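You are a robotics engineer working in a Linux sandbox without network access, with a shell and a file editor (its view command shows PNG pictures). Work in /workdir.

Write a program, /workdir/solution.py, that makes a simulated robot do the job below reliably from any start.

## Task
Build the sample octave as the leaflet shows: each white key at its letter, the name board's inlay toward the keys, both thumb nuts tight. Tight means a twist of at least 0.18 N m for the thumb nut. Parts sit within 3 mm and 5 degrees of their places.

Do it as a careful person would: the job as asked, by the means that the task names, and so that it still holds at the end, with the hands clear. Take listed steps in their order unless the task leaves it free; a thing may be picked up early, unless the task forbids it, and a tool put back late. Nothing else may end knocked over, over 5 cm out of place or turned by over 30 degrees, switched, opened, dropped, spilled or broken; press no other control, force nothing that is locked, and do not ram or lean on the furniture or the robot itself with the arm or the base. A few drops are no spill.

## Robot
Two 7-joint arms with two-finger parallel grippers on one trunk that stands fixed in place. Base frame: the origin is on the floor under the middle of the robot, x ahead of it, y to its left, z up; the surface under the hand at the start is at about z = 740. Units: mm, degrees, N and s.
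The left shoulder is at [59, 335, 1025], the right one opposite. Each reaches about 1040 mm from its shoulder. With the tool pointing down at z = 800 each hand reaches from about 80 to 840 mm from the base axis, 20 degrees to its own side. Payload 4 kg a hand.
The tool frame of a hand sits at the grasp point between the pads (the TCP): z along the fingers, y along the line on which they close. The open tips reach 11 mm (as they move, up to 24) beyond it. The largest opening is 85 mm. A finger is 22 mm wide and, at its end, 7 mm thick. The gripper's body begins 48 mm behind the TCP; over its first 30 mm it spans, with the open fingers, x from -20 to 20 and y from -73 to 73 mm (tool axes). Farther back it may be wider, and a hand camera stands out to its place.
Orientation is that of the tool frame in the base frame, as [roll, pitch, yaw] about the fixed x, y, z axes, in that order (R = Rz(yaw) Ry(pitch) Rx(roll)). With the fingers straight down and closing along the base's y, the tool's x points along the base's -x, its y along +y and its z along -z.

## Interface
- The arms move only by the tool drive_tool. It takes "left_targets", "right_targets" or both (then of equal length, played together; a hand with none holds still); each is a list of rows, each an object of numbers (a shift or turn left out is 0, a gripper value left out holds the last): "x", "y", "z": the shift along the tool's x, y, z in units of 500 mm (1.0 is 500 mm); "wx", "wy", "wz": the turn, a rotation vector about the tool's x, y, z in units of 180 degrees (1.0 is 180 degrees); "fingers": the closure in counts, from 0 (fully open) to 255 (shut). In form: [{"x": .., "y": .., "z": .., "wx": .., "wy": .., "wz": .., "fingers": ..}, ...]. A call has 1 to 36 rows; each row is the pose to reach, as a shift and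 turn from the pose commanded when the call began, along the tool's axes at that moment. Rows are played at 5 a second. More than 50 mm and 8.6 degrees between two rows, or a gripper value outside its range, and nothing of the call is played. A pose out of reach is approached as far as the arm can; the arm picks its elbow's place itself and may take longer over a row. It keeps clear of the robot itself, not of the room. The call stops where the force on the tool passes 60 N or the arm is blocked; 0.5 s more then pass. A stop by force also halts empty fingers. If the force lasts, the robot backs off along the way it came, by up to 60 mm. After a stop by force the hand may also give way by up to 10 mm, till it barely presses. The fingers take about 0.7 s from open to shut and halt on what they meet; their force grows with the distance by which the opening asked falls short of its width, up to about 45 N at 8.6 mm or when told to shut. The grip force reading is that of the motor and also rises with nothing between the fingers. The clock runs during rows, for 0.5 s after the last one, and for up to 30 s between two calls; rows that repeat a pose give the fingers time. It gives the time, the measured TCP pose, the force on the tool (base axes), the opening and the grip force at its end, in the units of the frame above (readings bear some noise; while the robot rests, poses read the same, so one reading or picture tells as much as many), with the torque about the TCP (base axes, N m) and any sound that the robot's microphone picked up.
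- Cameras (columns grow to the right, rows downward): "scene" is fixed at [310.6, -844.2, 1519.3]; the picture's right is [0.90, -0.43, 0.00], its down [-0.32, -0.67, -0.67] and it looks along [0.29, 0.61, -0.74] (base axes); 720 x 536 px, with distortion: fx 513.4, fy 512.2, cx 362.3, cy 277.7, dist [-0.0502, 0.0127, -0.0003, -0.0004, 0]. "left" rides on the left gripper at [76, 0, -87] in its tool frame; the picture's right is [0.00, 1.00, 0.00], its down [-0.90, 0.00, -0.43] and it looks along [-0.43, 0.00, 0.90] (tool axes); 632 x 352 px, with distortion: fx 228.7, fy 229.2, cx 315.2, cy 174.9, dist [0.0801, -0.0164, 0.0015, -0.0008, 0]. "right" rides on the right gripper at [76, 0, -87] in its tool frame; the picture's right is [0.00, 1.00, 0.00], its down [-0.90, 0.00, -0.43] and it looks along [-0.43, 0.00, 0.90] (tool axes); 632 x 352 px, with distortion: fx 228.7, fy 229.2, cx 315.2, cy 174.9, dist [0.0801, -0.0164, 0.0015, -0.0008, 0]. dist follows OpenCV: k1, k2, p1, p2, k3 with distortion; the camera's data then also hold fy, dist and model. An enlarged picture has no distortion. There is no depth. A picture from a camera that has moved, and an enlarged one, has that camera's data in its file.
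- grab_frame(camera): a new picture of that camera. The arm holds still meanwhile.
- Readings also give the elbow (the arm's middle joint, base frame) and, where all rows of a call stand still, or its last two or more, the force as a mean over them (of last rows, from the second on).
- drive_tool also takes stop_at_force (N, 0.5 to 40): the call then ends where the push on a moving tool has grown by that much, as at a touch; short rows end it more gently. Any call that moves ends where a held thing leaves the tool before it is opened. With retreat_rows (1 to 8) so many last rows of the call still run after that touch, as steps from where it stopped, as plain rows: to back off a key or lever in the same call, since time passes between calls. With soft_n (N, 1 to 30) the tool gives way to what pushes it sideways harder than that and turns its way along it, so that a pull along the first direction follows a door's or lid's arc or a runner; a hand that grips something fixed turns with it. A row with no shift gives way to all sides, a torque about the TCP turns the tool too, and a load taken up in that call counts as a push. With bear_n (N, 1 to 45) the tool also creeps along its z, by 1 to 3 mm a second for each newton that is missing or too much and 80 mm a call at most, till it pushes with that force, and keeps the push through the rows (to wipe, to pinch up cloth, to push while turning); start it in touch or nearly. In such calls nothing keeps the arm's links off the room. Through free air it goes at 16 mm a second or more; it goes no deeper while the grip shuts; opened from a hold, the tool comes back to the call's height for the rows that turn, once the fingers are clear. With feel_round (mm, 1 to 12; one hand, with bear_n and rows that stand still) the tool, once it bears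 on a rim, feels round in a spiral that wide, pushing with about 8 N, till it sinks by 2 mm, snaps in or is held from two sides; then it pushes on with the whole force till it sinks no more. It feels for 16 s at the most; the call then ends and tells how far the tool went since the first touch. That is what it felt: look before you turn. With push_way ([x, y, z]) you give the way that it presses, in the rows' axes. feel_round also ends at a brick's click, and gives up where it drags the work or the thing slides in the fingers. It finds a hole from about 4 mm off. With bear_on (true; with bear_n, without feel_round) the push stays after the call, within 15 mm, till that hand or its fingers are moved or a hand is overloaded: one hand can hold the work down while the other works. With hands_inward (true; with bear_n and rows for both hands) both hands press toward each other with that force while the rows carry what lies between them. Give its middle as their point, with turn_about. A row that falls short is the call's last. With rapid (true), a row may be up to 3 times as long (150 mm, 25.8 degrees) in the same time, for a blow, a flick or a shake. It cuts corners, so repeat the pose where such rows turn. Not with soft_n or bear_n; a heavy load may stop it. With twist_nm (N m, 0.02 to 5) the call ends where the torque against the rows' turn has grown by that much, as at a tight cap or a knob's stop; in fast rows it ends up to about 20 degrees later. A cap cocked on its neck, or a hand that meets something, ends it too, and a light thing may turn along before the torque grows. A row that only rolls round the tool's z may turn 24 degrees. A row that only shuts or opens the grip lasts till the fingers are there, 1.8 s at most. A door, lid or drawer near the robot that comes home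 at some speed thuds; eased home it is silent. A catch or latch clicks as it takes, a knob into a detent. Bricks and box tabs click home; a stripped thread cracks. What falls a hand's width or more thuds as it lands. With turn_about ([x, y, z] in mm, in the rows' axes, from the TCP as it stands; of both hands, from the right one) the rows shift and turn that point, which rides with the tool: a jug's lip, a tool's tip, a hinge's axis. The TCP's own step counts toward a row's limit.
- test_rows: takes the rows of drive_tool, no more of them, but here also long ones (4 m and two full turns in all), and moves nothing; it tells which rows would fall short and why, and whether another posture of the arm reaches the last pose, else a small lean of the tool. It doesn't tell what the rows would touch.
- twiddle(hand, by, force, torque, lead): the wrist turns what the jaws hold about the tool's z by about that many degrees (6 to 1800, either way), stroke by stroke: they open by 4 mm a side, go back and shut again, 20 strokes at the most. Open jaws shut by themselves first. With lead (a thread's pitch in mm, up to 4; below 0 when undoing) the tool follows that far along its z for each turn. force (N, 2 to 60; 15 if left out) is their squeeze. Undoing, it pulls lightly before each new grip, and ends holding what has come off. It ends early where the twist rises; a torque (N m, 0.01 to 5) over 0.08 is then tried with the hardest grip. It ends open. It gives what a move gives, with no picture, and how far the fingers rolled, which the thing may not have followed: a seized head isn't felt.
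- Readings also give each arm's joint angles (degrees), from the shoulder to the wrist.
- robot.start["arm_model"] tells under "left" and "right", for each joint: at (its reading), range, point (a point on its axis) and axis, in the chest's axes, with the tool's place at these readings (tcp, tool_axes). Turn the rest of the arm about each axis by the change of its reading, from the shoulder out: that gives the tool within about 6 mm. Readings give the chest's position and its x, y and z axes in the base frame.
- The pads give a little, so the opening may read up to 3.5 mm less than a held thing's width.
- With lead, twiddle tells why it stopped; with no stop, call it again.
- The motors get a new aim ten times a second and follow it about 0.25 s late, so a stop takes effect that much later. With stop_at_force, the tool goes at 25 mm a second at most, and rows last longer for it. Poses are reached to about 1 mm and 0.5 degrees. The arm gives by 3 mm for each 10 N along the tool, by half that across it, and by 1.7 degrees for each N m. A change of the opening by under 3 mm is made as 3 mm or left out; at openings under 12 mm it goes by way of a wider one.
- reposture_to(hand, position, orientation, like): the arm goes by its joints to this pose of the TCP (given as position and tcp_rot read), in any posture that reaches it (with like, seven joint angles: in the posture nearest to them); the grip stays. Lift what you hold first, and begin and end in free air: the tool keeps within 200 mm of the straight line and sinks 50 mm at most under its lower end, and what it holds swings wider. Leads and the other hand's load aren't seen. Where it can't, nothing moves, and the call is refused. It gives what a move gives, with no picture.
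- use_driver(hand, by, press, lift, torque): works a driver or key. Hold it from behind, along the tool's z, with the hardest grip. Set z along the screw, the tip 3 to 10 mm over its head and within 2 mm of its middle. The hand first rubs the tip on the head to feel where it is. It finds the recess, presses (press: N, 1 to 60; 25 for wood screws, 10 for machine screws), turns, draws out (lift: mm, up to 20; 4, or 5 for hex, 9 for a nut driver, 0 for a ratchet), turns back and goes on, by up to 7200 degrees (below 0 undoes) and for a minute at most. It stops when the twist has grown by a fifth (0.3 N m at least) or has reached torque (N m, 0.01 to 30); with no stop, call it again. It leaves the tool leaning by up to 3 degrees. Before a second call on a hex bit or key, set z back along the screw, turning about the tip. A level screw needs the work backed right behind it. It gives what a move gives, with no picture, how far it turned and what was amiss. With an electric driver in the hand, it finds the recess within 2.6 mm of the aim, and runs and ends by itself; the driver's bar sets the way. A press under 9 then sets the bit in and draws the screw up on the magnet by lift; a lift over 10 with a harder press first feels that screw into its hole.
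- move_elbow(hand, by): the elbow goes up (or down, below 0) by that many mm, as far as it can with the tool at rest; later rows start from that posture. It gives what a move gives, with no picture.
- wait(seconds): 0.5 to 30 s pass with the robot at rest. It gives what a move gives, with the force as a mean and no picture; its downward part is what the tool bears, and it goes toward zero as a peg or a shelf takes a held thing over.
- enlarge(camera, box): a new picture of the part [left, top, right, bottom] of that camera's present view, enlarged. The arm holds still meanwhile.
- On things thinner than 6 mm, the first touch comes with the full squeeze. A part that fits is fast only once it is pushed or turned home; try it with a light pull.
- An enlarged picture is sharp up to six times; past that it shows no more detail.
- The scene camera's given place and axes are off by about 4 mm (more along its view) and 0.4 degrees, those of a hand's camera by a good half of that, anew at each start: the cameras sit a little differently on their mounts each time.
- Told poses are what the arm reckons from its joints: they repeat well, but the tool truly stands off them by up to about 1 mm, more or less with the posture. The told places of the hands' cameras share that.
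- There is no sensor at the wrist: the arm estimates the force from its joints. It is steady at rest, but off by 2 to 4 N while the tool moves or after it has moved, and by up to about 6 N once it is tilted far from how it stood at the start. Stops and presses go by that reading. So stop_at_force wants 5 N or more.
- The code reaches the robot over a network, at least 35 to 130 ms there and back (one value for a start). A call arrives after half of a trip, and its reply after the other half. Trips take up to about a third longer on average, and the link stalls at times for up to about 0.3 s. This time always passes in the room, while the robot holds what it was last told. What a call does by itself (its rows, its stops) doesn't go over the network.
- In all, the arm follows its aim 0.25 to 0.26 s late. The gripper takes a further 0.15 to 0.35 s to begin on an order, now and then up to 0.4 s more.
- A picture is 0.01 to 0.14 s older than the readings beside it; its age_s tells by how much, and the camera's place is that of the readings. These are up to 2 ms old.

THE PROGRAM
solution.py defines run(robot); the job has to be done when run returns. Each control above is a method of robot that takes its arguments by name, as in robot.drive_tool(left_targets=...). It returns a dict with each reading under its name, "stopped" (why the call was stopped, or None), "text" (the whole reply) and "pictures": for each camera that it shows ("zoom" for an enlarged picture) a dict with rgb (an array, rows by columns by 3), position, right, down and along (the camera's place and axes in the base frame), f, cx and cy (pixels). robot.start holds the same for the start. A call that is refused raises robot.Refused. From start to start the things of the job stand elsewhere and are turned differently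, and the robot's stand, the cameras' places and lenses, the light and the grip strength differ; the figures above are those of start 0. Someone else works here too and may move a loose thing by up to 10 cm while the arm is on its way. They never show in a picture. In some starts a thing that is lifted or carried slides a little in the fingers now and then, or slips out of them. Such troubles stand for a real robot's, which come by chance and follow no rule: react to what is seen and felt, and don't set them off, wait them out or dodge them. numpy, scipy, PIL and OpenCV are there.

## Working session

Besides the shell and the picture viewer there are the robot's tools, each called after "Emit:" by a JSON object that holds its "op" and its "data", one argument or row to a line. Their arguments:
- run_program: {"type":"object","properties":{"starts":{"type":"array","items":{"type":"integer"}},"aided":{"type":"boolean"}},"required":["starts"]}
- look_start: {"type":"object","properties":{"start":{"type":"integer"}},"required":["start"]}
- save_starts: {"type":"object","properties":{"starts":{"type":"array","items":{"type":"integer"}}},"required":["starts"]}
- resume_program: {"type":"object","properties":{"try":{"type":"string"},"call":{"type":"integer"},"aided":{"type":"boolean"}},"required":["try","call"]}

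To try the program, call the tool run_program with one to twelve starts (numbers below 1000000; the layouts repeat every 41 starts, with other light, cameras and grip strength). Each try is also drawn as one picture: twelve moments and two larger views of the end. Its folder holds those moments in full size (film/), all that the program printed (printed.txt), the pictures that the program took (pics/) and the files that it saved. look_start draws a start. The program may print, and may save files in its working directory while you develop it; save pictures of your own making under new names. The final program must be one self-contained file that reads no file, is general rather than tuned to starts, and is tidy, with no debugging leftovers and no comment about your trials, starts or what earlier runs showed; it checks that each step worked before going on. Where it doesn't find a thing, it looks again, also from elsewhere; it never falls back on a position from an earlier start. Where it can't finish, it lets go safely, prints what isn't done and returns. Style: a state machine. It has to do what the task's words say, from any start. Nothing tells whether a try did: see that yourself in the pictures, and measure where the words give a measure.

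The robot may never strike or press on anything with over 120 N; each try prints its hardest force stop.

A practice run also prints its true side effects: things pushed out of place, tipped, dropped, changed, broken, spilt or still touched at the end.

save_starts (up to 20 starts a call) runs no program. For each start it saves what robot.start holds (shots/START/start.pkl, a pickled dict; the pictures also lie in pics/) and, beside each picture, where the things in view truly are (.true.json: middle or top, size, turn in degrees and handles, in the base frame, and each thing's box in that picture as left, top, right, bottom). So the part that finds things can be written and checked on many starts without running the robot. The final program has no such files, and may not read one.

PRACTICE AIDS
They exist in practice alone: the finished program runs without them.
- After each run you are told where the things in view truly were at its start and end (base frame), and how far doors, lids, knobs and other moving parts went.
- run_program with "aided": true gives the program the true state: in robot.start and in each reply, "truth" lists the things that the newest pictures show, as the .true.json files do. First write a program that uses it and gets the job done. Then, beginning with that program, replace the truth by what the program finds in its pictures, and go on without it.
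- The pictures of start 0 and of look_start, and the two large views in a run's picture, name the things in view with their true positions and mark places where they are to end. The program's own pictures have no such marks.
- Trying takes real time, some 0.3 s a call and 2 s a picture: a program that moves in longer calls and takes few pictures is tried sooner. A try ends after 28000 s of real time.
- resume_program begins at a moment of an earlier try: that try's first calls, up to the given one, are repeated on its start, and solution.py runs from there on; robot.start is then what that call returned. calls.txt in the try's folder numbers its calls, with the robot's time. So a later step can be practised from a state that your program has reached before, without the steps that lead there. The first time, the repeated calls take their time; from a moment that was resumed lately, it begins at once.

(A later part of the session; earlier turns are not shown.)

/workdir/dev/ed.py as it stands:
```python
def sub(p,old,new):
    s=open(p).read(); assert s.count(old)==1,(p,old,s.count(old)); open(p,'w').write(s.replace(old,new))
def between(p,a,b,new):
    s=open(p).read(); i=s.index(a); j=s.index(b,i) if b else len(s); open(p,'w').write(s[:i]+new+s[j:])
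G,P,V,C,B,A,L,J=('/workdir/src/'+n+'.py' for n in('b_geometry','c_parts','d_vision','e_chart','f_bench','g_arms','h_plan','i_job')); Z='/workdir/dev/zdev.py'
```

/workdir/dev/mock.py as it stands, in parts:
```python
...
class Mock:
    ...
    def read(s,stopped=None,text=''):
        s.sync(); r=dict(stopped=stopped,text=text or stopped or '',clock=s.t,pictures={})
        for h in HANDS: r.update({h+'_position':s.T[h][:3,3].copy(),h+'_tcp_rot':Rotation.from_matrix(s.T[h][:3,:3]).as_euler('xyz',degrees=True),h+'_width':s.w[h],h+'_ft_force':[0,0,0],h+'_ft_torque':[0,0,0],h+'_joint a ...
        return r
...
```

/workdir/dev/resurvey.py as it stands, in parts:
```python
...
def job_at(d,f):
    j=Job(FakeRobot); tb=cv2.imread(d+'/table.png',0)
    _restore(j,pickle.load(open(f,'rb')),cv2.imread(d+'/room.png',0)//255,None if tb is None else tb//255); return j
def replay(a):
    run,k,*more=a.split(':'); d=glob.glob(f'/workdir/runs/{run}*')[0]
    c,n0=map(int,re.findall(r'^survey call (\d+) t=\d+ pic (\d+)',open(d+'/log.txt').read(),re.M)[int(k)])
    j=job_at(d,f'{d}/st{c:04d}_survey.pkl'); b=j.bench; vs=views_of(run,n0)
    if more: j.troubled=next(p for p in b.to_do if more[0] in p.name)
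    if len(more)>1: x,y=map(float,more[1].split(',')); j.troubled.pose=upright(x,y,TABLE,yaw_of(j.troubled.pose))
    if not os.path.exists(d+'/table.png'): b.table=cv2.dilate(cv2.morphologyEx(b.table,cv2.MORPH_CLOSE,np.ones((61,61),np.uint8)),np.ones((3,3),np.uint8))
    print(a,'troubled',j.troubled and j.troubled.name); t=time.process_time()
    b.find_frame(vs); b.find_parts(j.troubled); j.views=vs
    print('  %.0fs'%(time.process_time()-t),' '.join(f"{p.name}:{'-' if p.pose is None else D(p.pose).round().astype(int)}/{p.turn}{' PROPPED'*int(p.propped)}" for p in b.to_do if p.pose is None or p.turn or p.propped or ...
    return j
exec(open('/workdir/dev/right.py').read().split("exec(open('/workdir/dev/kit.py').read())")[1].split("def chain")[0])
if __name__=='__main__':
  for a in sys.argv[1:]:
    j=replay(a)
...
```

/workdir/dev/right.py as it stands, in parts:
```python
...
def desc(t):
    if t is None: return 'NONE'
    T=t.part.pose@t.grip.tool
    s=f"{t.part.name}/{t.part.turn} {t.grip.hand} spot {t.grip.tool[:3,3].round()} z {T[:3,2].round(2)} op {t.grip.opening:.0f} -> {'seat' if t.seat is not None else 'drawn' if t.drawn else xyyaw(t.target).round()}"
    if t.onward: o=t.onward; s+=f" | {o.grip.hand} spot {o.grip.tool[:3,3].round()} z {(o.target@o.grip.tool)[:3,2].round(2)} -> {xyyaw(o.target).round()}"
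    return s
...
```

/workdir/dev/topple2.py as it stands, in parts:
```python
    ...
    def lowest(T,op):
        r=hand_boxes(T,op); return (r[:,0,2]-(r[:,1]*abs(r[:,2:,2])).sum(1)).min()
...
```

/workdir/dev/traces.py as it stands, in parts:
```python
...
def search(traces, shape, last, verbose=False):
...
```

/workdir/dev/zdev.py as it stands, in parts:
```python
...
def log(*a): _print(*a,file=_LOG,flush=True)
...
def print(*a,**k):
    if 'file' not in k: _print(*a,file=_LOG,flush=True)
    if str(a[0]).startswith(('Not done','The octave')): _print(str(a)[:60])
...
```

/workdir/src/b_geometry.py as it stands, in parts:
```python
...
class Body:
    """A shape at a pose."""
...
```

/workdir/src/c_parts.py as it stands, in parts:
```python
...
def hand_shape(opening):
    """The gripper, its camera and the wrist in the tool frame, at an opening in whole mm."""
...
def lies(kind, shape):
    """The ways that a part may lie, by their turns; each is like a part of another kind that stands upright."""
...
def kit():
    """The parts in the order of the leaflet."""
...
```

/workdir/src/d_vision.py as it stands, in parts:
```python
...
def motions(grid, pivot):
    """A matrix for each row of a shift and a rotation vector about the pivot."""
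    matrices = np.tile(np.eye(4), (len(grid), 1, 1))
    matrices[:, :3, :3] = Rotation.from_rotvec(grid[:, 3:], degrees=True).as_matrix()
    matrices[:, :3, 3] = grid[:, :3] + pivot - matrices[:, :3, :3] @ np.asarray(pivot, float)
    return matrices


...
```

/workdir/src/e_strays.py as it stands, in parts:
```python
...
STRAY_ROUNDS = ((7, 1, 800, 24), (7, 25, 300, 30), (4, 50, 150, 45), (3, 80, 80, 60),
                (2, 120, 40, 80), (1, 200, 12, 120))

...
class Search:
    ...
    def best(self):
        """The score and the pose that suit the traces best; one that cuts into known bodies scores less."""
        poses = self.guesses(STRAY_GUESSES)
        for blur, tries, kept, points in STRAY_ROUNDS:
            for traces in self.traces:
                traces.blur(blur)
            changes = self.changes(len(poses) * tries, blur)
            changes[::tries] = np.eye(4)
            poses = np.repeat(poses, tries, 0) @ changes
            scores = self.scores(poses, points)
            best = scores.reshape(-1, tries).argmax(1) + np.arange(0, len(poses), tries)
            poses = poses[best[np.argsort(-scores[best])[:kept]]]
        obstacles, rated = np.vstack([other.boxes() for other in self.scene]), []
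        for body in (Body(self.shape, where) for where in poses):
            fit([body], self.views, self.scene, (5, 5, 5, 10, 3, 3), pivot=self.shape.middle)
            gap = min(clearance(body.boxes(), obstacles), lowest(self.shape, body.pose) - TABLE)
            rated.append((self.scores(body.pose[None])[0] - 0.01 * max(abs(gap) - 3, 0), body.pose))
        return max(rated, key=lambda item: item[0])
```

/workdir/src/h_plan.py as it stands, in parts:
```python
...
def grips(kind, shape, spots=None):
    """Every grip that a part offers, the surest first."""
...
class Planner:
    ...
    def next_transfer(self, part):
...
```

```bash
cd /workdir; head -c 1500 dev/topple2.py; python3 - <<'E'
exec(open('dev/ed.py').read())
S='src/e_strays.py'
sub(S,"(1, 200, 12, 120))","(1, 200, 6, 120))")
sub(S,'''        for body in (Body(self.shape, where) for where in poses):
''','''        over = motions(np.array([(0, 0, 0, 180, 0, 0)]), self.shape.middle)
        for body in (Body(self.shape, where) for where in (*poses, *poses @ over)):
''')
sub(S,"- 0.01 * max(abs(gap) - 3, 0)","- np.interp(abs(gap), (2, 5, 25), (0, 0.1, 0.25))")
sub(S,'one that cuts into known bodies scores less."""','one that floats or cuts into things scores less."""')
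E
cat >> dev/ed.py <<'E'
S='/workdir/src/e_strays.py'
E
cat > /tmp/o.py <<'E'
exec(open('/workdir/dev/resurvey.py').read().split("if __name__=='__main__':\n  for a")[0])
# set-downs with the wider berth, and grips that the table test might have cost
for kind,shape in {(p.kind,p.shape) for p in kit()}:
    for lie in lies(kind,shape).values():
        g=grips(lie.kind,lie.shape); lo=[lowest(hand_shape(round(x.opening)),x.tool) for x in g[::7]]
        if min(lo)<0: print(lie.kind.name,lie.turn,len(g),round(min(lo),2))
for d in sorted(glob.glob('/workdir/runs/033*')+glob.glob('/workdir/runs/026*')):
    L=open(d+'/log.txt').read()
    for c,line in re.findall(r'^choose call (\d+).*\n(==.*table.*)',L,re.M):
        if 'frame' in line: continue
        j=job_at(d,f'{d}/st{int(c):04d}_choose.pkl'); b=j.bench; b.room=cv2.erode(b.room,np.ones((1,41),np.uint8))
        t=j.planner.next_transfer(b.to_do[0]); print(d[-11:],re.sub(' +',' ',line)[:25],re.search(r' to (\[.*?\])',line)[1],'|',desc(t)[-60:],flush=True)
E
python3 /tmp/o.py 2>/dev/null | cut -c1-170
```

```text
def run(robot):
    import os
    S=int(abs(sum(robot.start['left_position']))*10)%1000
    if 'start' in os.getcwd(): S=int(''.join(c for c in os.getcwd().split('start')[-1] if c.isdigit()) or S)
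    j=Job(robot); _J[0]=j; A=j.arms; b=j.bench; pl=j.planner
    j.unfold(); j.calibrate(); j.survey()
    log('cwd',os.getcwd()); rng=np.random.default_rng(S)
    forced=S%2==1
    by={p.name:p for p in b.to_do}
    names=['name board','key slip','stop rail','bass key block','left thumb nut','right thumb nut','key '+'CDEFGAB'[S%7],'sharp 1']+([] if forced else ['treble key block','key '+'CDEFGAB'[(S+3)%7],'sharp 2'])
    if S>=90: forced=False; names=['name board','left thumb nut','right thumb nut',['key '+'CDEFGAB'[S%7],'sharp 1','key slip'][S%3]]
    def lowest(T,op):
        r=hand_boxes(T,op); return (r[:,0,2]-(r[:,1]*abs(r[:,2:,2])).sum(1)).min()
    for n in names:
        part=by[n]
        if part.pose is None: continue
        choice=pl.picks(part)
        if not choice: log('RES no pick',n); continue
        plan=None
        if S>=90: forced=n==names[-1]
        if forced:
            ob=b.boxes(part); sgn=rng.choice([-1,1])
            for place in pl.free_places(part,(yaw_of(part.pose),yaw_of(part.pose)+60),ob):
                if clearance(Body(part.shape,place).boxes(),ob,100)<75: continue
                for g in choice[:40]:
                    if abs(g.tool[2,2])<.95: continue
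                    R=pose(turn=(sgn*(72 if S>=90 else 62 if part.kind in(RAIL,NUT) else026_start49 == left thumb nut right a [ 740.   -520.     -5.87] | 7.] z [ 0.14 -0.01 -0.99] op 41 -> [ 740. -520.  740.   -6.]
026_start49 == right thumb nut right  [ 740.   -520.     -2.68] | 8.] z [ 0.28 -0.01 -0.96] op 41 -> [ 740. -520.  740.   -3.]
026_start51 == left thumb nut right a [ 740.   -480.     -1.97] | 7.] z [ 0.14 -0.   -0.99] op 41 -> [ 740. -480.  740.   -2.]
026_start53 == left thumb nut right a [ 740.   -440.     -5.49] | 9.] z [ 0.4  -0.04 -0.91] op 41 -> [ 740. -440.  740.   -5.]
026_start53 == left thumb nut right a [ 740.  -360.    -5.8] | 9.] z [ 0.4  -0.04 -0.91] op 35 -> [ 740. -360.  740.   -6.]
026_start55 == left thumb nut right a [ 740.   -520.     -3.64] | 7.] z [ 0.14 -0.01 -0.99] op 41 -> [ 740. -520.  740.   -4.]
026_start55 == right thumb nut right  [ 740.   -520.     -3.18] | 9.] z [ 0.41 -0.02 -0.91] op 41 -> [ 740. -520.  740.   -3.]
026_start56 == left thumb nut right a [ 740.   -520.     -2.13] | 7.] z [ 0.14 -0.01 -0.99] op 41 -> [ 740. -520.  740.   -2.]
026_start56 == right thumb nut right  [ 740.  -480.    -5.9] | 9.] z [ 0.4  -0.04 -0.91] op 41 -> [ 740. -480.  740.   -6.]
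026_start56 == right thumb nut left a [460.   240.     7.03] | 0. 27.] z [ 0.14  0.02 -0.99] op 41 -> [460. 240. 740.   7.]
026_start58 == treble key block right [ 540.   -480.     -2.42] |   0. 63.] z [-0. -0. -1.] op 51 -> [ 540. -480.  740.   -2.]
026_start58 == left thumb nut right a [ 740.   -520.     -2.22] | 9.] z [ 0.41 -0.02 -0.91] op 41 -> [ 740. -520.  740.   -2.]
026_start58 == left thumb nut right a [ 740.   -480.     -1.73] | 9.] z [ 0.41 -0.01 -0.91] op 41 -> [ 740. -480.  740.   -2.]
026_start59 == treble key block right [ 500.   -480.      0.09] |   0. 63.] z [ 0. -0. -1.] op 51 -> [ 500. -480.  740.    0.]
026_start59 == left thumb nut right a [ 740. -480.   -4.] | 7.] z [ 0.14 -0.01 -0.99] op 41 -> [ 740. -480.  740.   -4.]
026_start59 == right thumb nut right  [ 740.   -520.     -2.17] | 8.] z [ 0.28 -0.01 -0.96] op 41 -> [ 740. -520.  740.   -2.]
026_start60 == sharp 5 left at [625.9 [620.   320.     0.35] | [75.  0. 41.] z [-0. -0. -1.] op 25 -> [620. 320. 740.   0.]
026_start60 == left thumb nut right a [ 700.   -560.     -5.71] | 7.] z [ 0.14 -0.01 -0.99] op 41 -> [ 700. -560.  740.   -6.]
026_start60 == right thumb nut right  [ 740.   -520.     -1.98] | 7.] z [ 0.14 -0.   -0.99] op 41 -> [ 740. -520.  740.   -2.]
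033_start20 == left thumb nut right a [ 740.   -520.     -5.23] | 7.] z [ 0.14 -0.01 -0.99] op 41 -> [ 740. -520.  740.   -5.]
033_start20 == left thumb nut right a [ 712.33 -571.14  173.84] | -2.  25.] z [ 0.07  0.67 -0.74] -> [ 740. -360.  740.   84.]
033_start20 == left thumb nut right a [ 740.  -480.    90.1] | 5.] z [ 0.11  0.09 -0.99] op 41 -> [ 740. -480.  740.   90.]
033_start20 == left thumb nut right a [ 740.  -480.    90.1] |  0.  23.] z [-0.    0.77 -0.64] -> [ 700. -400.  740.   90.]
033_start20 == left thumb nut right a [ 700.   -600.     -6.93] | 9.] z [ 0.4  -0.05 -0.91] op 41 -> [ 740. -400.  740.   -7.]
033_start20 == right thumb nut right  [ 740.   -480.     90.16] |   0. 24.] z [-0.  0. -1.] op 41 -> [ 740. -480.  740.   90.]
033_start20 == right thumb nut right  [ 740.   -480.     90.16] |  0.  23.] z [-0.    0.77 -0.64] -> [ 700. -400.  740.   90.]
033_start20 == right thumb nut right  [ 740.   -480.     90.16] |   0. 24.] z [-0. -0. -1.] op 41 -> [ 740. -480.  740.   90.]
033_start20 == right thumb nut right  [ 740.   -480.     90.16] |  0.  23.] z [-0.    0.77 -0.64] -> [ 700. -400.  740.   90.]
033_start20 == right thumb nut right  [ 700.   -560.     45.16] | 7.] z [ 0.1   0.1  -0.99] op 41 -> [ 700. -560.  740.    0.]
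033_start21 == left thumb nut right a [ 740.   -520.     -5.26] | 7.] z [ 0.14 -0.01 -0.99] op 41 -> [ 740. -520.  740.   -5.]
033_start22 == right thumb nut right  [ 740.   -520.     -1.91] | 8.] z [ 0.44 -0.47 -0.77] op 41 -> [ 740. -520.  740.   -2.]
033_start23 == sharp 2 left at [658.9 [660.  440.   -0.3] | rp 2/0 left spot [40.  0. 41.] z [-0. -0. -1.] op 25 -> seat
033_start23 == treble key block right [ 500.   -520.     -0.06] |   0. 63.] z [-0. -0. -1.] op 51 -> [ 500. -520.  740.   -0.]
033_start23 == left thumb nut right a [ 740.   -480.     -2.97] | 9.] z [ 0.41 -0.02 -0.91] op 41 -> [ 740. -480.  740.   -3.]
033_start24 == stop rail right at [ 6 [ 460.   -440.    -88.63] | 7.] z [-0.14 -0.   -0.99] op 23 -> [ 620. -360.  740. -180.]
033_start24 == left thumb nut right a [ 740.   -480.     -8.44] | 7.] z [ 0.14 -0.02 -0.99] op 41 -> [ 740. -480.  740.   -8.]
033_start24 == left thumb nut right a [ 760.61 -324.27  174.02] |  2.  23.] z [ 0.08  0.76 -0.64] -> [ 740. -240.  740.   84.]
033_start24 == left thumb nut right a [ 822.75 -256.29  178.8 ] | -2.  26.] z [ 0.46 -0.48 -0.74] -> [ 740. -280.  740.  -46.]
033_start24 == left thumb nut right a [ 740.   -280.    -88.74] |   0. 24.] z [ 0.  0. -1.] op 41 -> [ 740. -280.  740.  -89.]
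033_start24 == left thumb nut right a [ 740.   -280.    -88.74] |  0.  23.] z [ 0.55 -0.53 -0.64] -> [ 740. -280.  740.  -44.]
033_start24 == right thumb nut right  [ 740.   -520.     -5.85] | 8.] z [ 0.64 -0.07 -0.77] op 41 -> [ 740. -440.  740.  -89.]
033_start24 == key slip left at [891. [700.   520.     0.98] | .  38.] z [ 0.39 -0.11 -0.91] op 27 -> [700. 360. 740. -16.]
033_start25 == left thumb nut right a [ 740.  -440.    -7.5] | 7.] z [ 0.14 -0.02 -0.99] op 41 -> [ 740. -440.  740.   -7.]
033_start26 == sharp 1 left at [669.6 [660.   160.     0.94] | rp 1/0 left spot [40.  0. 41.] z [ 0.  0. -1.] op 25 -> seat
033_start26 == treble key block right [ 500.   -520.      2.71] |   0. 63.] z [ 0.  0. -1.] op 51 -> [ 500. -520.  740.    3.]
033_start26 == right thumb nut right  [ 740.   -520.     -5.84] | 8.] z [ 0.53 -0.05 -0.85] op 41 -> [ 740. -520.  740.   -6.]
033_start28 == left thumb nut right a [ 740.  -520.    -3.8] | 8.] z [ 0.53 -0.04 -0.85] op 41 -> [ 740. -520.  740.   -4.]
033_start29 == left thumb nut right a [ 740.  -480.   -90.9] | 8.] z [ 0.64 -0.02 -0.77] op 41 -> [ 740. -480.  740.  -91.]
033_start29 == left thumb nut right a [ 740.   -360.      3.11] | 9.] z [ 0.41  0.02 -0.91] op 41 -> [ 740. -360.  740.    3.]
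```

```bash
cd /workdir && ls && cat build.sh && wc -l src/*.py && ls dev && cat dev/topple2.py && cat dev/zdev.py
```

```text
__pycache__
build.sh
dev
pics
res.sh
runs
shots
solution.py
src
start0
#!/bin/sh
# build.sh [extra dev files...] : solution.py = sources + extras
cd /workdir && cat src/[a-z]_*.py "$@" > solution.py && python3 -m py_compile solution.py && wc -l solution.py
    19 src/a_head.py
   160 src/b_geometry.py
   249 src/c_parts.py
   276 src/d_vision.py
   267 src/e_chart.py
   141 src/e_strays.py
   136 src/f_bench.py
   183 src/g_arms.py
   263 src/h_plan.py
   411 src/i_job.py
  2105 total
brief.sh
e1.py
ed.py
fa.py
fall.py
fitframe.py
kit.py
late.py
lib0.py
like.py
marg.py
meas.py
mock.py
mont.py
pairs.py
rate.py
rb.sh
reg.py
resurvey.py
right.py
show.py
stray.py
stray2.py
stray3.py
sv.py
t0.py
t1.py
t2.py
t3.py
t4.py
t43.py
t5.py
t56.py
t6.py
t7.py
topple.py
topple2.py
traces.py
tri.py
tright.py
zdev.py
def run(robot):
    import os
    S=int(abs(sum(robot.start['left_position']))*10)%1000
    if 'start' in os.getcwd(): S=int(''.join(c for c in os.getcwd().split('start')[-1] if c.isdigit()) or S)
    j=Job(robot); _J[0]=j; A=j.arms; b=j.bench; pl=j.planner
    j.unfold(); j.calibrate(); j.survey()
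    log('cwd',os.getcwd()); rng=np.random.default_rng(S)
    forced=S%2==1
    by={p.name:p for p in b.to_do}
    names=['name board','key slip','stop rail','bass key block','left thumb nut','right thumb nut','key '+'CDEFGAB'[S%7],'sharp 1']+([] if forced else ['treble key block','key '+'CDEFGAB'[(S+3)%7],'sharp 2'])
    if S>=90: forced=False; names=['name board','left thumb nut','right thumb nut',['key '+'CDEFGAB'[S%7],'sharp 1','key slip'][S%3]]
    def lowest(T,op):
        r=hand_boxes(T,op); return (r[:,0,2]-(r[:,1]*abs(r[:,2:,2])).sum(1)).min()
    for n in names:
        part=by[n]
        if part.pose is None: continue
        choice=pl.picks(part)
        if not choice: log('RES no pick',n); continue
        plan=None
        if S>=90: forced=n==names[-1]
        if forced:
            ob=b.boxes(part); sgn=rng.choice([-1,1])
            for place in pl.free_places(part,(yaw_of(part.pose),yaw_of(part.pose)+60),ob):
                if clearance(Body(part.shape,place).boxes(),ob,100)<75: continue
                for g in choice[:40]:
                    if abs(g.tool[2,2])<.95: continue
                    R=pose(turn=(sgn*(72 if S>=90 else 62 if part.kind in(RAIL,NUT) else 50),0,0))
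                    T=place@R@g.tool; T=raised(T,TABLE+6-min(lowest(T,part.kind.width+26),T[2,3]-(place@g.tool)[2,3]+TABLE-part.kind.width/2))
                    out=T@pose((0,0,-70))
                    if all(reaches(g.hand,x) for x in (T,out,raised(T,90))) and all(clearance(hand_boxes(x,part.kind.width+26),ob)>8 for x in (T,out)): plan=(g,place,T,out); break
                if plan: break
            if not plan: log('RES no plan',n); continue
        grip=plan[0] if plan else choice[0]; h=grip.hand
        j.transfer=Transfer(part,grip,part.pose); part.tries=1
        try:
            j.rest('left' if h=='right' else 'right')
            j.go(h,raised(part.pose@grip.tool,HOVER),grip.opening)
            j.confirm(A.look(h),10)
            A.feel(h,part.pose@grip.tool,8); A.set_fingers(h,0)
            T=A.tool(h); A.move(h,raised(T,20),pace=.25); A.move(h,lifted(h,T,150 if forced else 108),pace=.7)
            if forced:
                g,place,T,out=plan
                A.move(h,lifted(h,T,150),raised(T,30),pace=.7); A.move(h,T,pace=.3)
                A.set_fingers(h,part.kind.width+26); A.move(h,out,pace=.3); A.move(h,raised(out,80)); part.pose=place
                log('RES toppled',n,_x(place)[[0,1,5]],'sgn',sgn)
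            else:
                if S>=90 and part.kind is NUT: A.move(h,A.tool(h)@pose((0,0,0),(0,0,0))@pose(turn=(rng.uniform(-35,35),0,0)))
                A.set_fingers(h,part.kind.width+16); log('RES dropped',n,_x(part.pose)[[0,1,5]])
        except Trouble as e:
            log('RES',n,'trouble',e)
            try: A.set_fingers(h,85); A.move(h,lifted(h,A.tool(h),120))
            except Trouble: pass
    for h in HANDS: j.rest(h)
    j.transfer=None; j.hold=None
    log('RES survey at call',_CALLS[0],'pic',_N[0]); _pk.dump(_dump(j),open(f'st{_CALLS[0]:04d}_survey.pkl','wb')); cv2.imwrite('room0.png',b.room*255)
    b.frame.tries=99; _choose=Job.choose; had=[False]; MOST=[0]
    def choose(self):
        MOST[0]+=1
        fallen=[p for p in b.to_do if p.turn and p.pose is not None and p.tries<7]
        had[0]|=by['name board'].turn!=0
        rest=[by[n] for n in('bass key block','treble key block','name board') if had[0] and S in(86,89) and by[n] in b.to_do and by[n].tries<7 and by[n].pose is not None]
        if not fallen+rest or MOST[0]>16: return State.FINISH
        p=(fallen+rest)[0]; b.to_do.remove(p); b.to_do.insert(0,p)
        r=_choose(self)
        if self.transfer is None: p.tries=7; return State.CHOOSE
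        return r
    Job.choose=choose
    global MOST_SEARCHES; MOST_SEARCHES=1
    j.run(State.SURVEY)
    log('RES end call',_CALLS[0])
    for box_ in ((180,60,720,400),):
        cv2.imwrite('scene.png',A.call('enlarge',camera='scene',box=list(box_))['pictures']['zoom']['rgb'][:,:,::-1])


# ---- development hooks
import pickle as _pk, time as _tm
np.set_printoptions(precision=2,suppress=True,linewidth=170)
_LOG=open('log.txt','w'); _J=[None]; _N=[0]; _CALLS=[0]
_print=print
def log(*a): _print(*a,file=_LOG,flush=True)
def _x(T): return np.r_[T[:3,3],turn_of(T)]
_call=Arms.call
def _call2(self,control,**kw):
    before={h:self.tool(h) for h in HANDS}
    r=_call(self,control,**kw); _CALLS[0]+=1
    for h in HANDS:
        if h+'_targets' in kw:
            w=kw[h+'_targets'][-1]; T=before[h]@pose([500*w.get(k,0) for k in 'xyz'],[180*w.get(k,0) for k in('wx','wy','wz')])
            e=(self.tool(h)-T)[:3,3]; a=turn_of(inverse(T)@self.tool(h))
            if not r.get('stopped') and (np.linalg.norm(e)>3 or np.linalg.norm(a)>1.2): log('   off',_CALLS[0],h,len(kw[h+'_targets']),e,a,'F',r[h+'_ft_force'],'J',r[h+'_joint angles'] if np.linalg.norm(e)>3 else '')
    if 'held thing' in (r.get('stopped') or ''): t=_J[0].transfer; log('   SLIP',t.part.name,'at',(self.tool(t.grip.hand)-t.part.pose@t.grip.tool)[:3,3])
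    if control!='enlarge' and (r.get('stopped') or control=='twiddle' or 'sound' in r['text'].lower()):
        log('   call',_CALLS[0],control,' / '.join(l[:330 if control=='twiddle' else 90] for l in r['text'].split('\n') if any(k in l.lower() for k in('sound','rolled','strokes','stopped'))))
    return r
Arms.call=_call2
_look=Arms.look
def _look2(self,hand,window=WHOLE_VIEW):
    v=_look(self,hand,window); _N[0]+=1; v.name=f'v{_N[0]:03d}'
    p={k:x for k,x in self.reading['pictures']['zoom'].items() if k!='rgb'}
    cv2.imwrite(v.name+'.png',self.reading['pictures']['zoom']['rgb'][:,:,::-1])
    j=_J[0]; b=j.bench
    _pk.dump(dict(pic=p,hand=hand,tool=self.tool(hand),opening=self.opening(hand),mount=v.camera.mount,gain=v.camera.gain,state=_dump(j)),open(v.name+'.pkl','wb'))
    return v
Arms.look=_look2
def _dump(j):
    b=j.bench; t=j.transfer
    return dict(frame=b.frame.pose,loose={p.name:p.pose for p in b.to_do},turns={p.name:p.turn for p in b.to_do},propped={p.name:p.propped for p in b.to_do},lasts={p.name:p.last for p in b.to_do},troubled=j.troubled and j.troubled.name,unseen=[p.name for p in b.unseen],built=[(p.name,s) for p,s in b.built],stand=None if b.stand is None else b.stand.pose,
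      leaflets=[(l.shape.high[0],l.pose) for l in b.leaflets],hold=j.hold,likeness=None if j.likeness is None else j.likeness.__dict__,target=j.target,
      in_doubt=j.in_doubt,transfer=None if t is None else (t.part.name,tuple(t.grip),*t[2:6],t.onward and (tuple(t.onward.grip),t.onward.target)),cams={h:(c.mount,c.gain) for h,c in j.arms.cameras.items()})
_fit=fit
def fit(bodies,views,scene,slack,*a,**k):
    p=bodies[0].pose; q=_fit(bodies,views,scene,slack,*a,**k)
    if len(views)==1: log('   fit',views[0].name,len(bodies[0].shape.solids),'q %.2f'%q,_x(inverse(p)@bodies[0].pose))
    return q
_find=Likeness.find
def _find2(self,view):
    h,q=_find(self,view); D=inverse(self.pinch)@self.hold@inverse(h)@self.pinch
    log('   like',view.name,len(self.points),'q %.2f'%q,'slid',_x(D)[[0,2,4]]); return h,q
Likeness.find=_find2
_best=Search.best
def _best2(self):
    s,T=_best(self); log('   stray',self.shape.size.round(),'last',_x(self.last)[[0,1,5]].round(),'score %.2f'%s,_x(T).round(1)); return s,T
Search.best=_best2
_feel=Arms.feel
def _feel2(self,hand,target,force):
    a=self.tool(hand); r=_feel(self,hand,target,force)
    log('   feel from',(a-target)[:3,3],turn_of(inverse(target)@a),'to',(self.tool(hand)-target)[:3,3],turn_of(inverse(target)@self.tool(hand)),'F',np.array(self.reading[hand+'_ft_force']),'w',self.opening(hand))
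    return r
Arms.feel=_feel2
def _wrap(name):
    f=getattr(Job,name)
    def g(self):
        _J[0]=self; t0=_tm.process_time()
        log(f"{name} call {_CALLS[0]} t={self.arms.reading['clock']:.0f} pic {_N[0]}")
        if name in('choose','aim','approach','carry','lift','recover','check','screw','lower','thread','hand_over','survey'): _pk.dump(_dump(self),open(f'st{_CALLS[0]:04d}_{name}.pkl','wb'))
        try: r=f(self)
        except Trouble as e: log('  TROUBLE',e); raise
        t=self.transfer
        if name=='choose' and r is State.APPROACH:
            log('==',t.part.name,t.grip.hand,'at',_x(t.part.pose)[[0,1,5]],'grip',t.grip.tool[:3,3],'z',t.grip.tool[:3,2],'flip',t.grip.tool[0,0]<0,'cost %.1f'%t.grip.cost,'to',_x(t.target)[[0,1,5]],'seat' if t.seat is not None else 'table',t.release,'cpu %.1f'%(_tm.process_time()-t0),*(['turn',t.part.turn,t.onward.grip.hand,t.onward.grip.tool[:3,3],t.onward.grip.tool[:3,2],'to',_x(t.onward.target)[[0,1,5]]] if t.onward else []))
        if name=='survey':
            log('  mounts',[_x(c.mount) for c in self.arms.cameras.values()],'rss',__import__('resource').getrusage(0).ru_maxrss//1000,'cpu %.1f'%(_tm.process_time()-t0))
            log('  '+' '.join(f"{p.name}:{'-' if p.pose is None else _x(p.pose)[[0,1,5]].round().astype(int)}{'/%d'%p.turn if p.turn else ''}{' PROPPED %s'%_x(p.pose).round() if p.propped else ''}" for p in [self.bench.frame]+self.bench.to_do))
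            if self.bench.room is not None: cv2.imwrite('room.png',self.bench.room*255); cv2.imwrite('table.png',self.bench.table*255)
        if name=='check': log('   shown',t.part.name,_x(inverse(self.bench.frame.pose@t.seat)@t.part.pose))
        if name in('grip',): log('   hold',None if self.hold is None else _x(t.grip.tool@inverse(self.hold)),'w',self.arms.opening(t.grip.hand),'J',self.arms.reading[t.grip.hand+'_joint angles'])
        return r
    setattr(Job,name,g)
for _s in State:
    if _s is not State.DONE: _wrap(_s.name.lower())
def print(*a,**k):
    if 'file' not in k: _print(*a,file=_LOG,flush=True)
    if str(a[0]).startswith(('Not done','The octave')): _print(str(a)[:60])
def _restore(j,d,room,table=None):
    b=j.bench; b.frame.pose=d['frame']; parts={p.name:p for p in b.to_do}
    for n,T in d['loose'].items(): parts[n].pose=T
    for n,t in d.get('turns',{}).items(): parts[n].lay(t)
    for n,s in d['built']: parts[n].pose=d['frame']@s; b.build_on(parts[n],s)
    b.stand=None if d['stand'] is None else Body(stand_shape(),d['stand'])
    b.leaflets=[Body(Shape([box(-h[0],h[0],-h[1],h[1],0,h[2],'unknown')]),T) for h,T in d['leaflets']]
    b.room=room; b.table=room if table is None else table
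    for n,T in d.get('lasts',d['loose']).items(): parts[n].last=T
    for n,x in d.get('propped',{}).items(): parts[n].propped=x
    b.unseen={parts[n]:Body(parts[n].shape,parts[n].last) for n in d.get('unseen',())}; j.troubled=parts.get(d.get('troubled'))
    j.hold,j.target=d['hold'],d['target']; j.surveys=1
    if d.get('likeness'): j.likeness=Likeness.__new__(Likeness); j.likeness.__dict__.update(d['likeness'])
    if d['transfer']:
        n,g,*r=d['transfer']; o=r[4] if len(r)>4 else None; j.transfer=Transfer(parts.get(n,b.frame),Grip(*g),*r[:4],o and Transfer(parts[n],Grip(*o[0]),o[1])); j.in_doubt=d.get('in_doubt',False)
    for h,(m,g) in d['cams'].items(): j.arms.cameras[h].mount,j.arms.cameras[h].gain=m,g
if 'RESUME' in globals():
    def run(robot):
        import os
        j=Job(robot); path=RESUME; d=_pk.load(open(path,'rb'))
        _tb=cv2.imread(os.path.dirname(path)+'/table.png',0); _restore(j,d,cv2.imread(os.path.dirname(path)+'/room.png',0)//255,None if _tb is None else _tb//255); cv2.imwrite('table.png',j.bench.table*255); cv2.imwrite('room.png',j.bench.room*255)
        _CALLS[0]=int(os.path.basename(path)[2:6]); _N[0]=500
        j.arms.call('wait',seconds=0.5)
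        j.run(State[os.path.basename(path)[7:-4].upper()])
```

```bash
cd /workdir && cat src/i_job.py
```

```text
# --------------------------------------------------------------------------------------- job

class State(Enum):
    UNFOLD = auto()
    CALIBRATE = auto()
    SURVEY = auto()
    CHOOSE = auto()
    APPROACH = auto()
    GRIP = auto()
    DRAW = auto()
    LIFT = auto()
    CARRY = auto()
    TUMBLE = auto()
    HAND_OVER = auto()
    AIM = auto()
    LOWER = auto()
    THREAD = auto()
    SCREW = auto()
    RELEASE = auto()
    CHECK = auto()
    RECOVER = auto()
    FINISH = auto()
    DONE = auto()


PAD_VIEWS = ((500, 330), (540, 420), (580, 240))
SURVEY_ROWS = ((760, 42), (660, 25), (560, 12), (480, -6))
SURVEY_COLUMNS = {"left": (540, 370, 200, 30), "right": (-140, -310, -480, -650)}
SURVEY_SHIFTS = (0, 55, -55)
MOST_TRIES, MOST_SURVEYS, MOST_SEARCHES = 12, 30, 3
NUT_TORQUE, NUT_PITCH, LEAST_NUT_TURNS, MOST_TWIDDLES = 0.3, 1.0, 3.5, 7
NUT_NUDGES = ((0, 0), (0, 0), (0, 1.5), (0, -1.5), (1.5, 0), (-1.5, 0))
SEATED = 6.5
MOST_MISSES = 2


class Job:
    """The state machine: each state is a method that returns the next state."""

    def __init__(self, robot):
        self.arms, self.bench = Arms(robot), Bench()
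        self.planner = Planner(self.bench)
        self.transfer = None
        self.hold = None
        self.likeness = None
        self.target = None
        self.troubled = None
        self.in_doubt = False
        self.misses = 0
        self.surveys = 0
        self.searches = 0

    def run(self, state=State.UNFOLD):
        while state is not State.DONE:
            try:
                state = getattr(self, state.name.lower())()
            except Trouble as trouble:
                print(f"{state.name.lower()}: {trouble}")
                state = State.FINISH if state is State.RECOVER else State.RECOVER

    # ---- helpers

    def go(self, hand, end, opening):
        """Takes an empty hand to a pose, over whatever is in the way."""
        wide = max(opening, self.arms.opening(hand))
        self.arms.move(hand, *self.planner.route(hand, self.arms.tool(hand), end, wide), end, opening=opening)

    def rest(self, hand):
        if np.linalg.norm((self.arms.tool(hand) - rest_pose(hand))[:3, 3]) > 30:
            self.go(hand, rest_pose(hand), 85)
        if self.arms.wound_up(hand):
            self.arms.unfold(hand)

    def look_over_table(self, shift):
        """Pictures of the whole table, both hands moving abreast."""
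        views = []
        for row, (x, tilt) in enumerate(SURVEY_ROWS):
            for column in (0, 1, 2, 3) if row % 2 == 0 else (3, 2, 1, 0):
                routes = {}
                for hand in HANDS:
                    tool = attitude(0, tilt)
                    tool[:3, 3] = (x, SURVEY_COLUMNS[hand][column] + shift, 1120) - tool[:3, :3] @ CAMERA_PLACE
                    routes[hand] = [tool]
                self.arms.travel(routes, opening=85)
                views += [self.arms.look(hand, FAR_VIEW) for hand in HANDS]
        return views

    def find_frame_in(self, view, *scene):
        """The frame's pose as this view shows it, errors of the view included."""
        frame = self.bench.frame
        seen = Body(frame.shape, frame.pose)
        scene = [*self.bench.bodies(frame, self.transfer.part), *scene]
        sweep(seen, [view], scene, {0: (6, 1.5), 1: (6, 1.5), 5: (1.5, 0.75)}, (170, 0, 0))
        if fit([seen], [view], scene, (3, 3, 1, 0.1, 0.1, 1), pivot=(170, 0, DECK)) < SHOWS_WELL:
            raise Trouble("the frame is not where it was")
        frame.pose = grounded(seen.pose)
        return seen.pose

    def measure_hold(self, view):
        """Finds where the part lies in the fingers; it may have slid, and a key's tail may have sunk."""
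        part = self.transfer.part
        if self.likeness is not None:
            hold, shown = self.likeness.find(view)
            if shown < (0.36 if part.kind in (NATURAL, SHARP) else 0.15):
                raise Trouble(f"the {part.name} doesn't show in the hand as it was gripped")
            self.hold = hold
        return Body(part.shape, view.tool @ inverse(self.hold))

    def confirm(self, view, extent):
        """Fits the part to be taken; the more often a survey has found it, the less has to show."""
        part = self.transfer.part
        trials = [Body(part.shape, part.pose) for _ in range(2)]
        shown = [settle(body, [view], self.bench.bodies(part), reach) for body, reach in zip(trials, (0, extent))]
        if max(shown) < max(SHOWS_WELL - 0.05 * (part.tries - 1), 0.15):
            raise Trouble(f"the {part.name} is not where it was")
        part.pose = trials[np.argmax(shown)].pose

    def holding(self):
        part, grip = self.transfer[:2]
        return abs(self.arms.opening(grip.hand) - part.kind.width) < 3.5

    def check_grip(self):
        if not self.holding():
            raise Trouble(f"the {self.transfer.part.name} left the fingers")

    def go_onward(self, hold):
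        """From here on the fallen part counts as being in its better lie, and belongs at its new place."""
        part, onward = self.transfer.part, self.transfer.onward
        part.lay(part.better_lie().turn)
        part.pose = onward.target.copy()
        self.transfer, self.hold, self.likeness = onward, hold, None

    def withdraw(self, grip):
        """Takes a hand off the part that the other hand holds."""
        self.arms.set_fingers(grip.hand, grip.opening)
        self.arms.move(grip.hand, backed_off(self.arms.tool(grip.hand)), pace=0.4)
        self.rest(grip.hand)

    def retry(self, hover, most):
        """Backs off to aim again, unless the part has missed its place too often."""
        self.misses += 1
        self.arms.move(self.transfer.grip.hand, hover, pace=0.3)
        if self.misses >= most:
            raise Trouble(f"the {self.transfer.part.name} doesn't go home")
        return State.AIM

    # ---- states

    def unfold(self):
        for hand in reversed(HANDS):
            self.arms.unfold(hand)
        return State.CALIBRATE

    def calibrate(self):
        """Learns how each camera sits on its hand, from the finger pads in its picture."""
        for hand in HANDS:
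            for x, y in PAD_VIEWS:
                self.arms.move(hand, pose((x, y * SIDE[hand], 1030)) @ attitude(0, 15), opening=85)
                if align_camera(self.arms.look(hand)):
                    break
        return State.SURVEY

    def survey(self):
        self.surveys += 1
        if self.surveys > MOST_SURVEYS:
            return State.FINISH
        views = self.look_over_table(SURVEY_SHIFTS[(self.surveys - 1) % len(SURVEY_SHIFTS)])
        for camera in self.arms.cameras.values():
            camera.gain = colour_gain([view for view in views if view.camera is camera])
        first = self.bench.room is None
        self.searches += 1
        if not self.bench.find_frame(views):
            return State.SURVEY if self.searches < MOST_SEARCHES else State.FINISH
        if first:
            fit([self.bench.frame], views, [], ON_TABLE, cameras=list(self.arms.cameras.values()))
            self.bench.find_frame(views)
        self.bench.find_parts(self.troubled)
        loose = self.bench.loose()
        complete = len(loose) == len(self.bench.to_do) or any(part.propped for part in loose)
        return State.CHOOSE if complete or self.searches >= MOST_SEARCHES else State.SURVEY

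    def choose(self):
        if not self.bench.to_do or self.bench.to_do[0].tries >= MOST_TRIES:
            return State.FINISH
        part = next((part for part in self.bench.loose() if part.propped), self.bench.to_do[0])
        if part.pose is None:
            return State.SURVEY if self.searches < MOST_SEARCHES else State.FINISH
        frame = self.bench.frame
        self.transfer = None if self.bench.built or frame.tries >= MOST_TRIES else self.planner.frame_transfer()
        (frame if self.transfer else self.bench.to_do[0]).tries += 1
        self.transfer = self.transfer or self.planner.next_transfer(part)
        if self.transfer is None:
            print(f"choose: there is no way to take the {part.name}")
            return State.SURVEY if self.searches < MOST_SEARCHES else State.FINISH
        self.misses, self.searches, self.in_doubt = 0, 0, part.propped
        return State.APPROACH

    def approach(self):
        """Hovers over the part and makes sure that it and its neighbours are where they were."""
        part, grip = self.transfer[:2]
        for hand in HANDS:
            if hand != grip.hand or self.arms.wound_up(hand):
                self.rest(hand)
        self.go(grip.hand, part.pose @ raised(grip.tool, HOVER), grip.opening)
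        view = self.arms.look(grip.hand)
        self.confirm(view, 6)
        return State.CHOOSE if part.kind is NATURAL and self.bench.reread(part, view) else State.GRIP

    def grip(self):
        part, grip = self.transfer[:2]
        if self.arms.feel(grip.hand, part.pose @ grip.tool, 8) > 2.5:
            raise Trouble(f"the hand met something on its way to the {part.name}")
        self.arms.set_fingers(grip.hand, 0)
        if self.transfer.drawn and self.arms.opening(grip.hand) > part.kind.width - 3.5:
            return State.DRAW
        if not self.holding():
            raise Trouble(f"the fingers did not close on the {part.name}")
        view = self.arms.look(grip.hand)
        self.confirm(view, 2)
        self.likeness = Likeness(part, view, part.kind.width)
        self.hold = self.likeness.hold
        return State.LIFT

    def draw(self):
        """Slides the frame, or a part that is too far out to be lifted, over the table."""
        part, grip, target = self.transfer[:3]
        start = self.arms.tool(grip.hand)
        self.arms.drive({grip.hand: way(grip.hand, start, target @ inverse(part.pose) @ start, 0.25)})
        drawn = self.arms.tool(grip.hand) @ inverse(start) @ part.pose
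        part.pose = upright(*drawn[:2, 3], part.pose[2, 3], yaw_of(drawn))
        if part is not self.bench.frame:
            return State.RECOVER
        self.arms.set_fingers(grip.hand, grip.opening)
        self.arms.move(grip.hand, lifted(grip.hand, self.arms.tool(grip.hand), 110), pace=0.6)
        self.find_frame_in(self.arms.look(grip.hand))
        return State.CHOOSE

    def hover_over(self, target):
        """The tool's pose with the part just clear of all that lies round its target."""
        part, obstacles = self.transfer.part, self.bench.boxes(self.transfer.part)
        heights = np.arange(110, 9, -2.0)
        clear = [clearance(Body(part.shape, raised(target, height)).boxes(), obstacles) > 6.5 for height in heights]
        return raised(target @ self.hold, heights[max(np.argmin([*clear, False]) - 1, 0)])

    def route_from(self, start):
        part, grip, target = self.transfer[:3]
        return self.planner.route(grip.hand, start, self.hover_over(target), part.kind.width, part, self.hold)

    def lift(self):
        """Raises the part straight up, and sees how it hangs before it passes over anything."""
        hand = self.transfer.grip.hand
        start = raised(self.arms.tool(hand), 20)
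        top = self.route_from(start)[0]
        self.arms.move(hand, start, pace=0.25)
        self.arms.move(hand, top, pace=0.7)
        self.measure_hold(self.arms.look(hand))
        return State.CARRY

    def carry(self):
        hand = self.transfer.grip.hand
        self.arms.move(hand, *self.route_from(self.arms.tool(hand)), pace=0.7)
        self.check_grip()
        if self.transfer.onward is None:
            return State.AIM
        return State.TUMBLE if self.transfer.part.is_nut else State.HAND_OVER

    def tumble(self):
        """The hand keeps its grip on a fallen nut, and leans over the other way as it carries on."""
        self.go_onward(self.transfer.onward.grip.tool @ inverse(self.transfer.grip.tool) @ self.hold)
        return State.CARRY

    def hand_over(self):
        """The other hand takes a long fallen part from the side that belongs on top."""
        part, first = self.transfer[:2]
        second, better = self.transfer.onward.grip, part.better_lie()
        held = self.measure_hold(self.arms.look(first.hand))
        goal = held.pose @ part.own @ inverse(better.own) @ second.tool
        self.go(second.hand, backed_off(goal), second.opening)
        if self.arms.feel(second.hand, goal, 8) < 2.5:
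            self.arms.set_fingers(second.hand, 0)
        if abs(self.arms.opening(second.hand) - better.kind.width) > 3.5:
            self.withdraw(second)
            raise Trouble(f"the {second.hand} hand did not get the {part.name}")
        self.go_onward(second.tool)
        self.in_doubt = True
        self.withdraw(first)
        return State.CARRY

    def aim(self):
        """Measures the held part and the frame in one picture, and lines the part up."""
        part, grip, target, seat = self.transfer[:4]
        for _ in range(3):
            view, tool = self.arms.look(grip.hand), self.arms.tool(grip.hand)
            held = self.measure_hold(view)
            if seat is not None:
                target = self.find_frame_in(view, held) @ seat
            self.target = target @ self.hold
            hover = self.hover_over(target)
            self.arms.move(grip.hand, hover, pace=0.4)
            change = inverse(tool) @ hover
            if np.linalg.norm(change[:3, 3]) < 6 and np.linalg.norm(turn_of(change)) < 1.5:
                break
        return State.THREAD if part.kind is NUT and seat is not None else State.LOWER

    def lower(self):
        grip, _, seat, release = self.transfer[1:5]
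        start = self.arms.tool(grip.hand)
        short = self.arms.feel(grip.hand, raised(self.target, release - (0 if release else 2)), 8)
        self.check_grip()
        return State.RELEASE if short < (9 if seat is None else 5) else self.retry(start, MOST_MISSES)

    def thread(self):
        """Starts the nut on its stud, and tries it with a light pull before the fingers open."""
        hand = self.transfer.grip.hand
        start = self.arms.tool(hand)
        self.arms.feel(hand, upright(*NUT_NUDGES[self.misses], 0) @ self.target, 6)
        turned = self.arms.tool(hand) @ inverse(self.hold) @ upright(0, 0, -1.5, -120) @ self.hold
        self.arms.move(hand, turned)
        short = -self.arms.feel(hand, raised(turned, 12), 8)
        self.check_grip()
        return State.SCREW if short > 6 else self.retry(start, len(NUT_NUDGES))

    def screw(self):
        """Runs the nut down its stud; one that is tight too soon sits askew and is run off again."""
        part, grip = self.transfer[:2]
        rolled = 0.0
        for _ in range(MOST_TWIDDLES):
            reply = self.arms.call("twiddle", hand=grip.hand, by=1500, force=20, torque=NUT_TORQUE, lead=NUT_PITCH)
            rolled += abs(reply["fingers rolled"])
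            if "rose to the torque" in reply["text"] or "nothing" in reply["text"]:
                break
        if "rose to the torque" not in reply["text"]:
            raise Trouble(f"the {part.name} doesn't get tight")
        if rolled > 360 * LEAST_NUT_TURNS:
            return State.RELEASE
        self.arms.call("twiddle", hand=grip.hand, by=-min(rolled + 480, 1800), force=45, lead=-NUT_PITCH)
        self.arms.set_fingers(grip.hand, 0)
        raise Trouble(f"the {part.name} got tight too soon")

    def release(self):
        part, grip, target, seat = self.transfer[:4]
        self.arms.set_fingers(grip.hand, grip.opening if seat is None else part.kind.width + 4)
        self.hold, part.pose = None, target if seat is None else self.bench.frame.pose @ seat
        self.arms.move(grip.hand, raised(self.arms.tool(grip.hand), HOVER), pace=0.4)
        if seat is not None:
            return State.CHECK
        return State.RECOVER if self.in_doubt else State.CHOOSE

    def check(self):
        """Looks at the part from the side, where a part that sits too high shows out of line."""
        part, grip, _, seat = self.transfer[:4]
        middle = moved(part.pose, part.shape.middle)
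        corners = np.vstack([part.shape.low, part.shape.high])
        yaw = 0 if part.kind is NUT else heading(grip.hand, part.pose @ grip.tool)[0]
        tools = (viewpoint(grip.hand, middle, 230, yaw, roll * SIDE[grip.hand]) for roll in (-24, 24, -12, 12, 0))
        for tool in [tool for tool in tools if tool is not None][:3]:
            self.go(grip.hand, tool, 85)
            view = self.arms.look(grip.hand)
            part.pose = place = self.find_frame_in(view, part) @ seat
            sweep(part, [view], self.bench.bodies(), {2: (14, 1.5), 4: (4, 0.5)})
            shown = fit([part], [view], self.bench.bodies(), (1, 0.2, 4, 0.2, 2, 0.1))
            error = np.linalg.norm(moved(part.pose, corners) - moved(place, corners), axis=1).max()
            if shown > SHOWS_WELL and error < SEATED:
                if part.kind is BOARD and inlay_side(part, [view], self.bench.bodies()) < -0.2:
                    part.pose = place @ upright(0, 0, 0, 180)
                else:
                    self.bench.build_on(part, seat)
                return State.CHOOSE
        if shown < SHOWS_WELL:
            raise Trouble(f"the {part.name} doesn't show in its place")
        print(f"check: the {part.name} is {error:.0f} mm off its seat")
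        return State.CHOOSE

    def recover(self):
        """Puts back what the hand still holds, failing that sets it down, and gets the hand clear."""
        if self.transfer is None:
            return State.SURVEY
        part, grip = self.transfer[:2]
        if self.hold is not None and self.holding():
            if self.transfer.target is not part.pose:
                self.transfer, self.misses, self.in_doubt = Transfer(part, grip, part.pose), 0, True
                return State.CARRY
            tool = self.arms.tool(grip.hand)
            self.arms.feel(grip.hand, raised(tool, (part.pose @ grip.tool - tool)[2, 3]), 8)
        if self.hold is not None:
            part.pose = grounded(self.arms.tool(grip.hand) @ inverse(self.hold))
        self.hold, self.troubled = None, part
        self.arms.set_fingers(grip.hand, max(grip.opening, self.arms.opening(grip.hand)))
        tool = self.arms.tool(grip.hand)
        self.arms.move(grip.hand, *(lifted(grip.hand, tool, height) for height in (HOVER, 2 * HOVER)), pace=0.4)
        self.rest(grip.hand)
        self.transfer = None
        return State.SURVEY

    def finish(self):
        for hand in HANDS if self.bench.frame.pose is not None else ():
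            try:
                self.rest(hand)
            except Trouble as trouble:
                print(f"finish: {trouble}")
        if self.bench.to_do:
            print("Not done:", ", ".join(part.name for part in self.bench.to_do))
        else:
            print("The octave is built.")
        return State.DONE


def run(robot):
    Job(robot).run()
```

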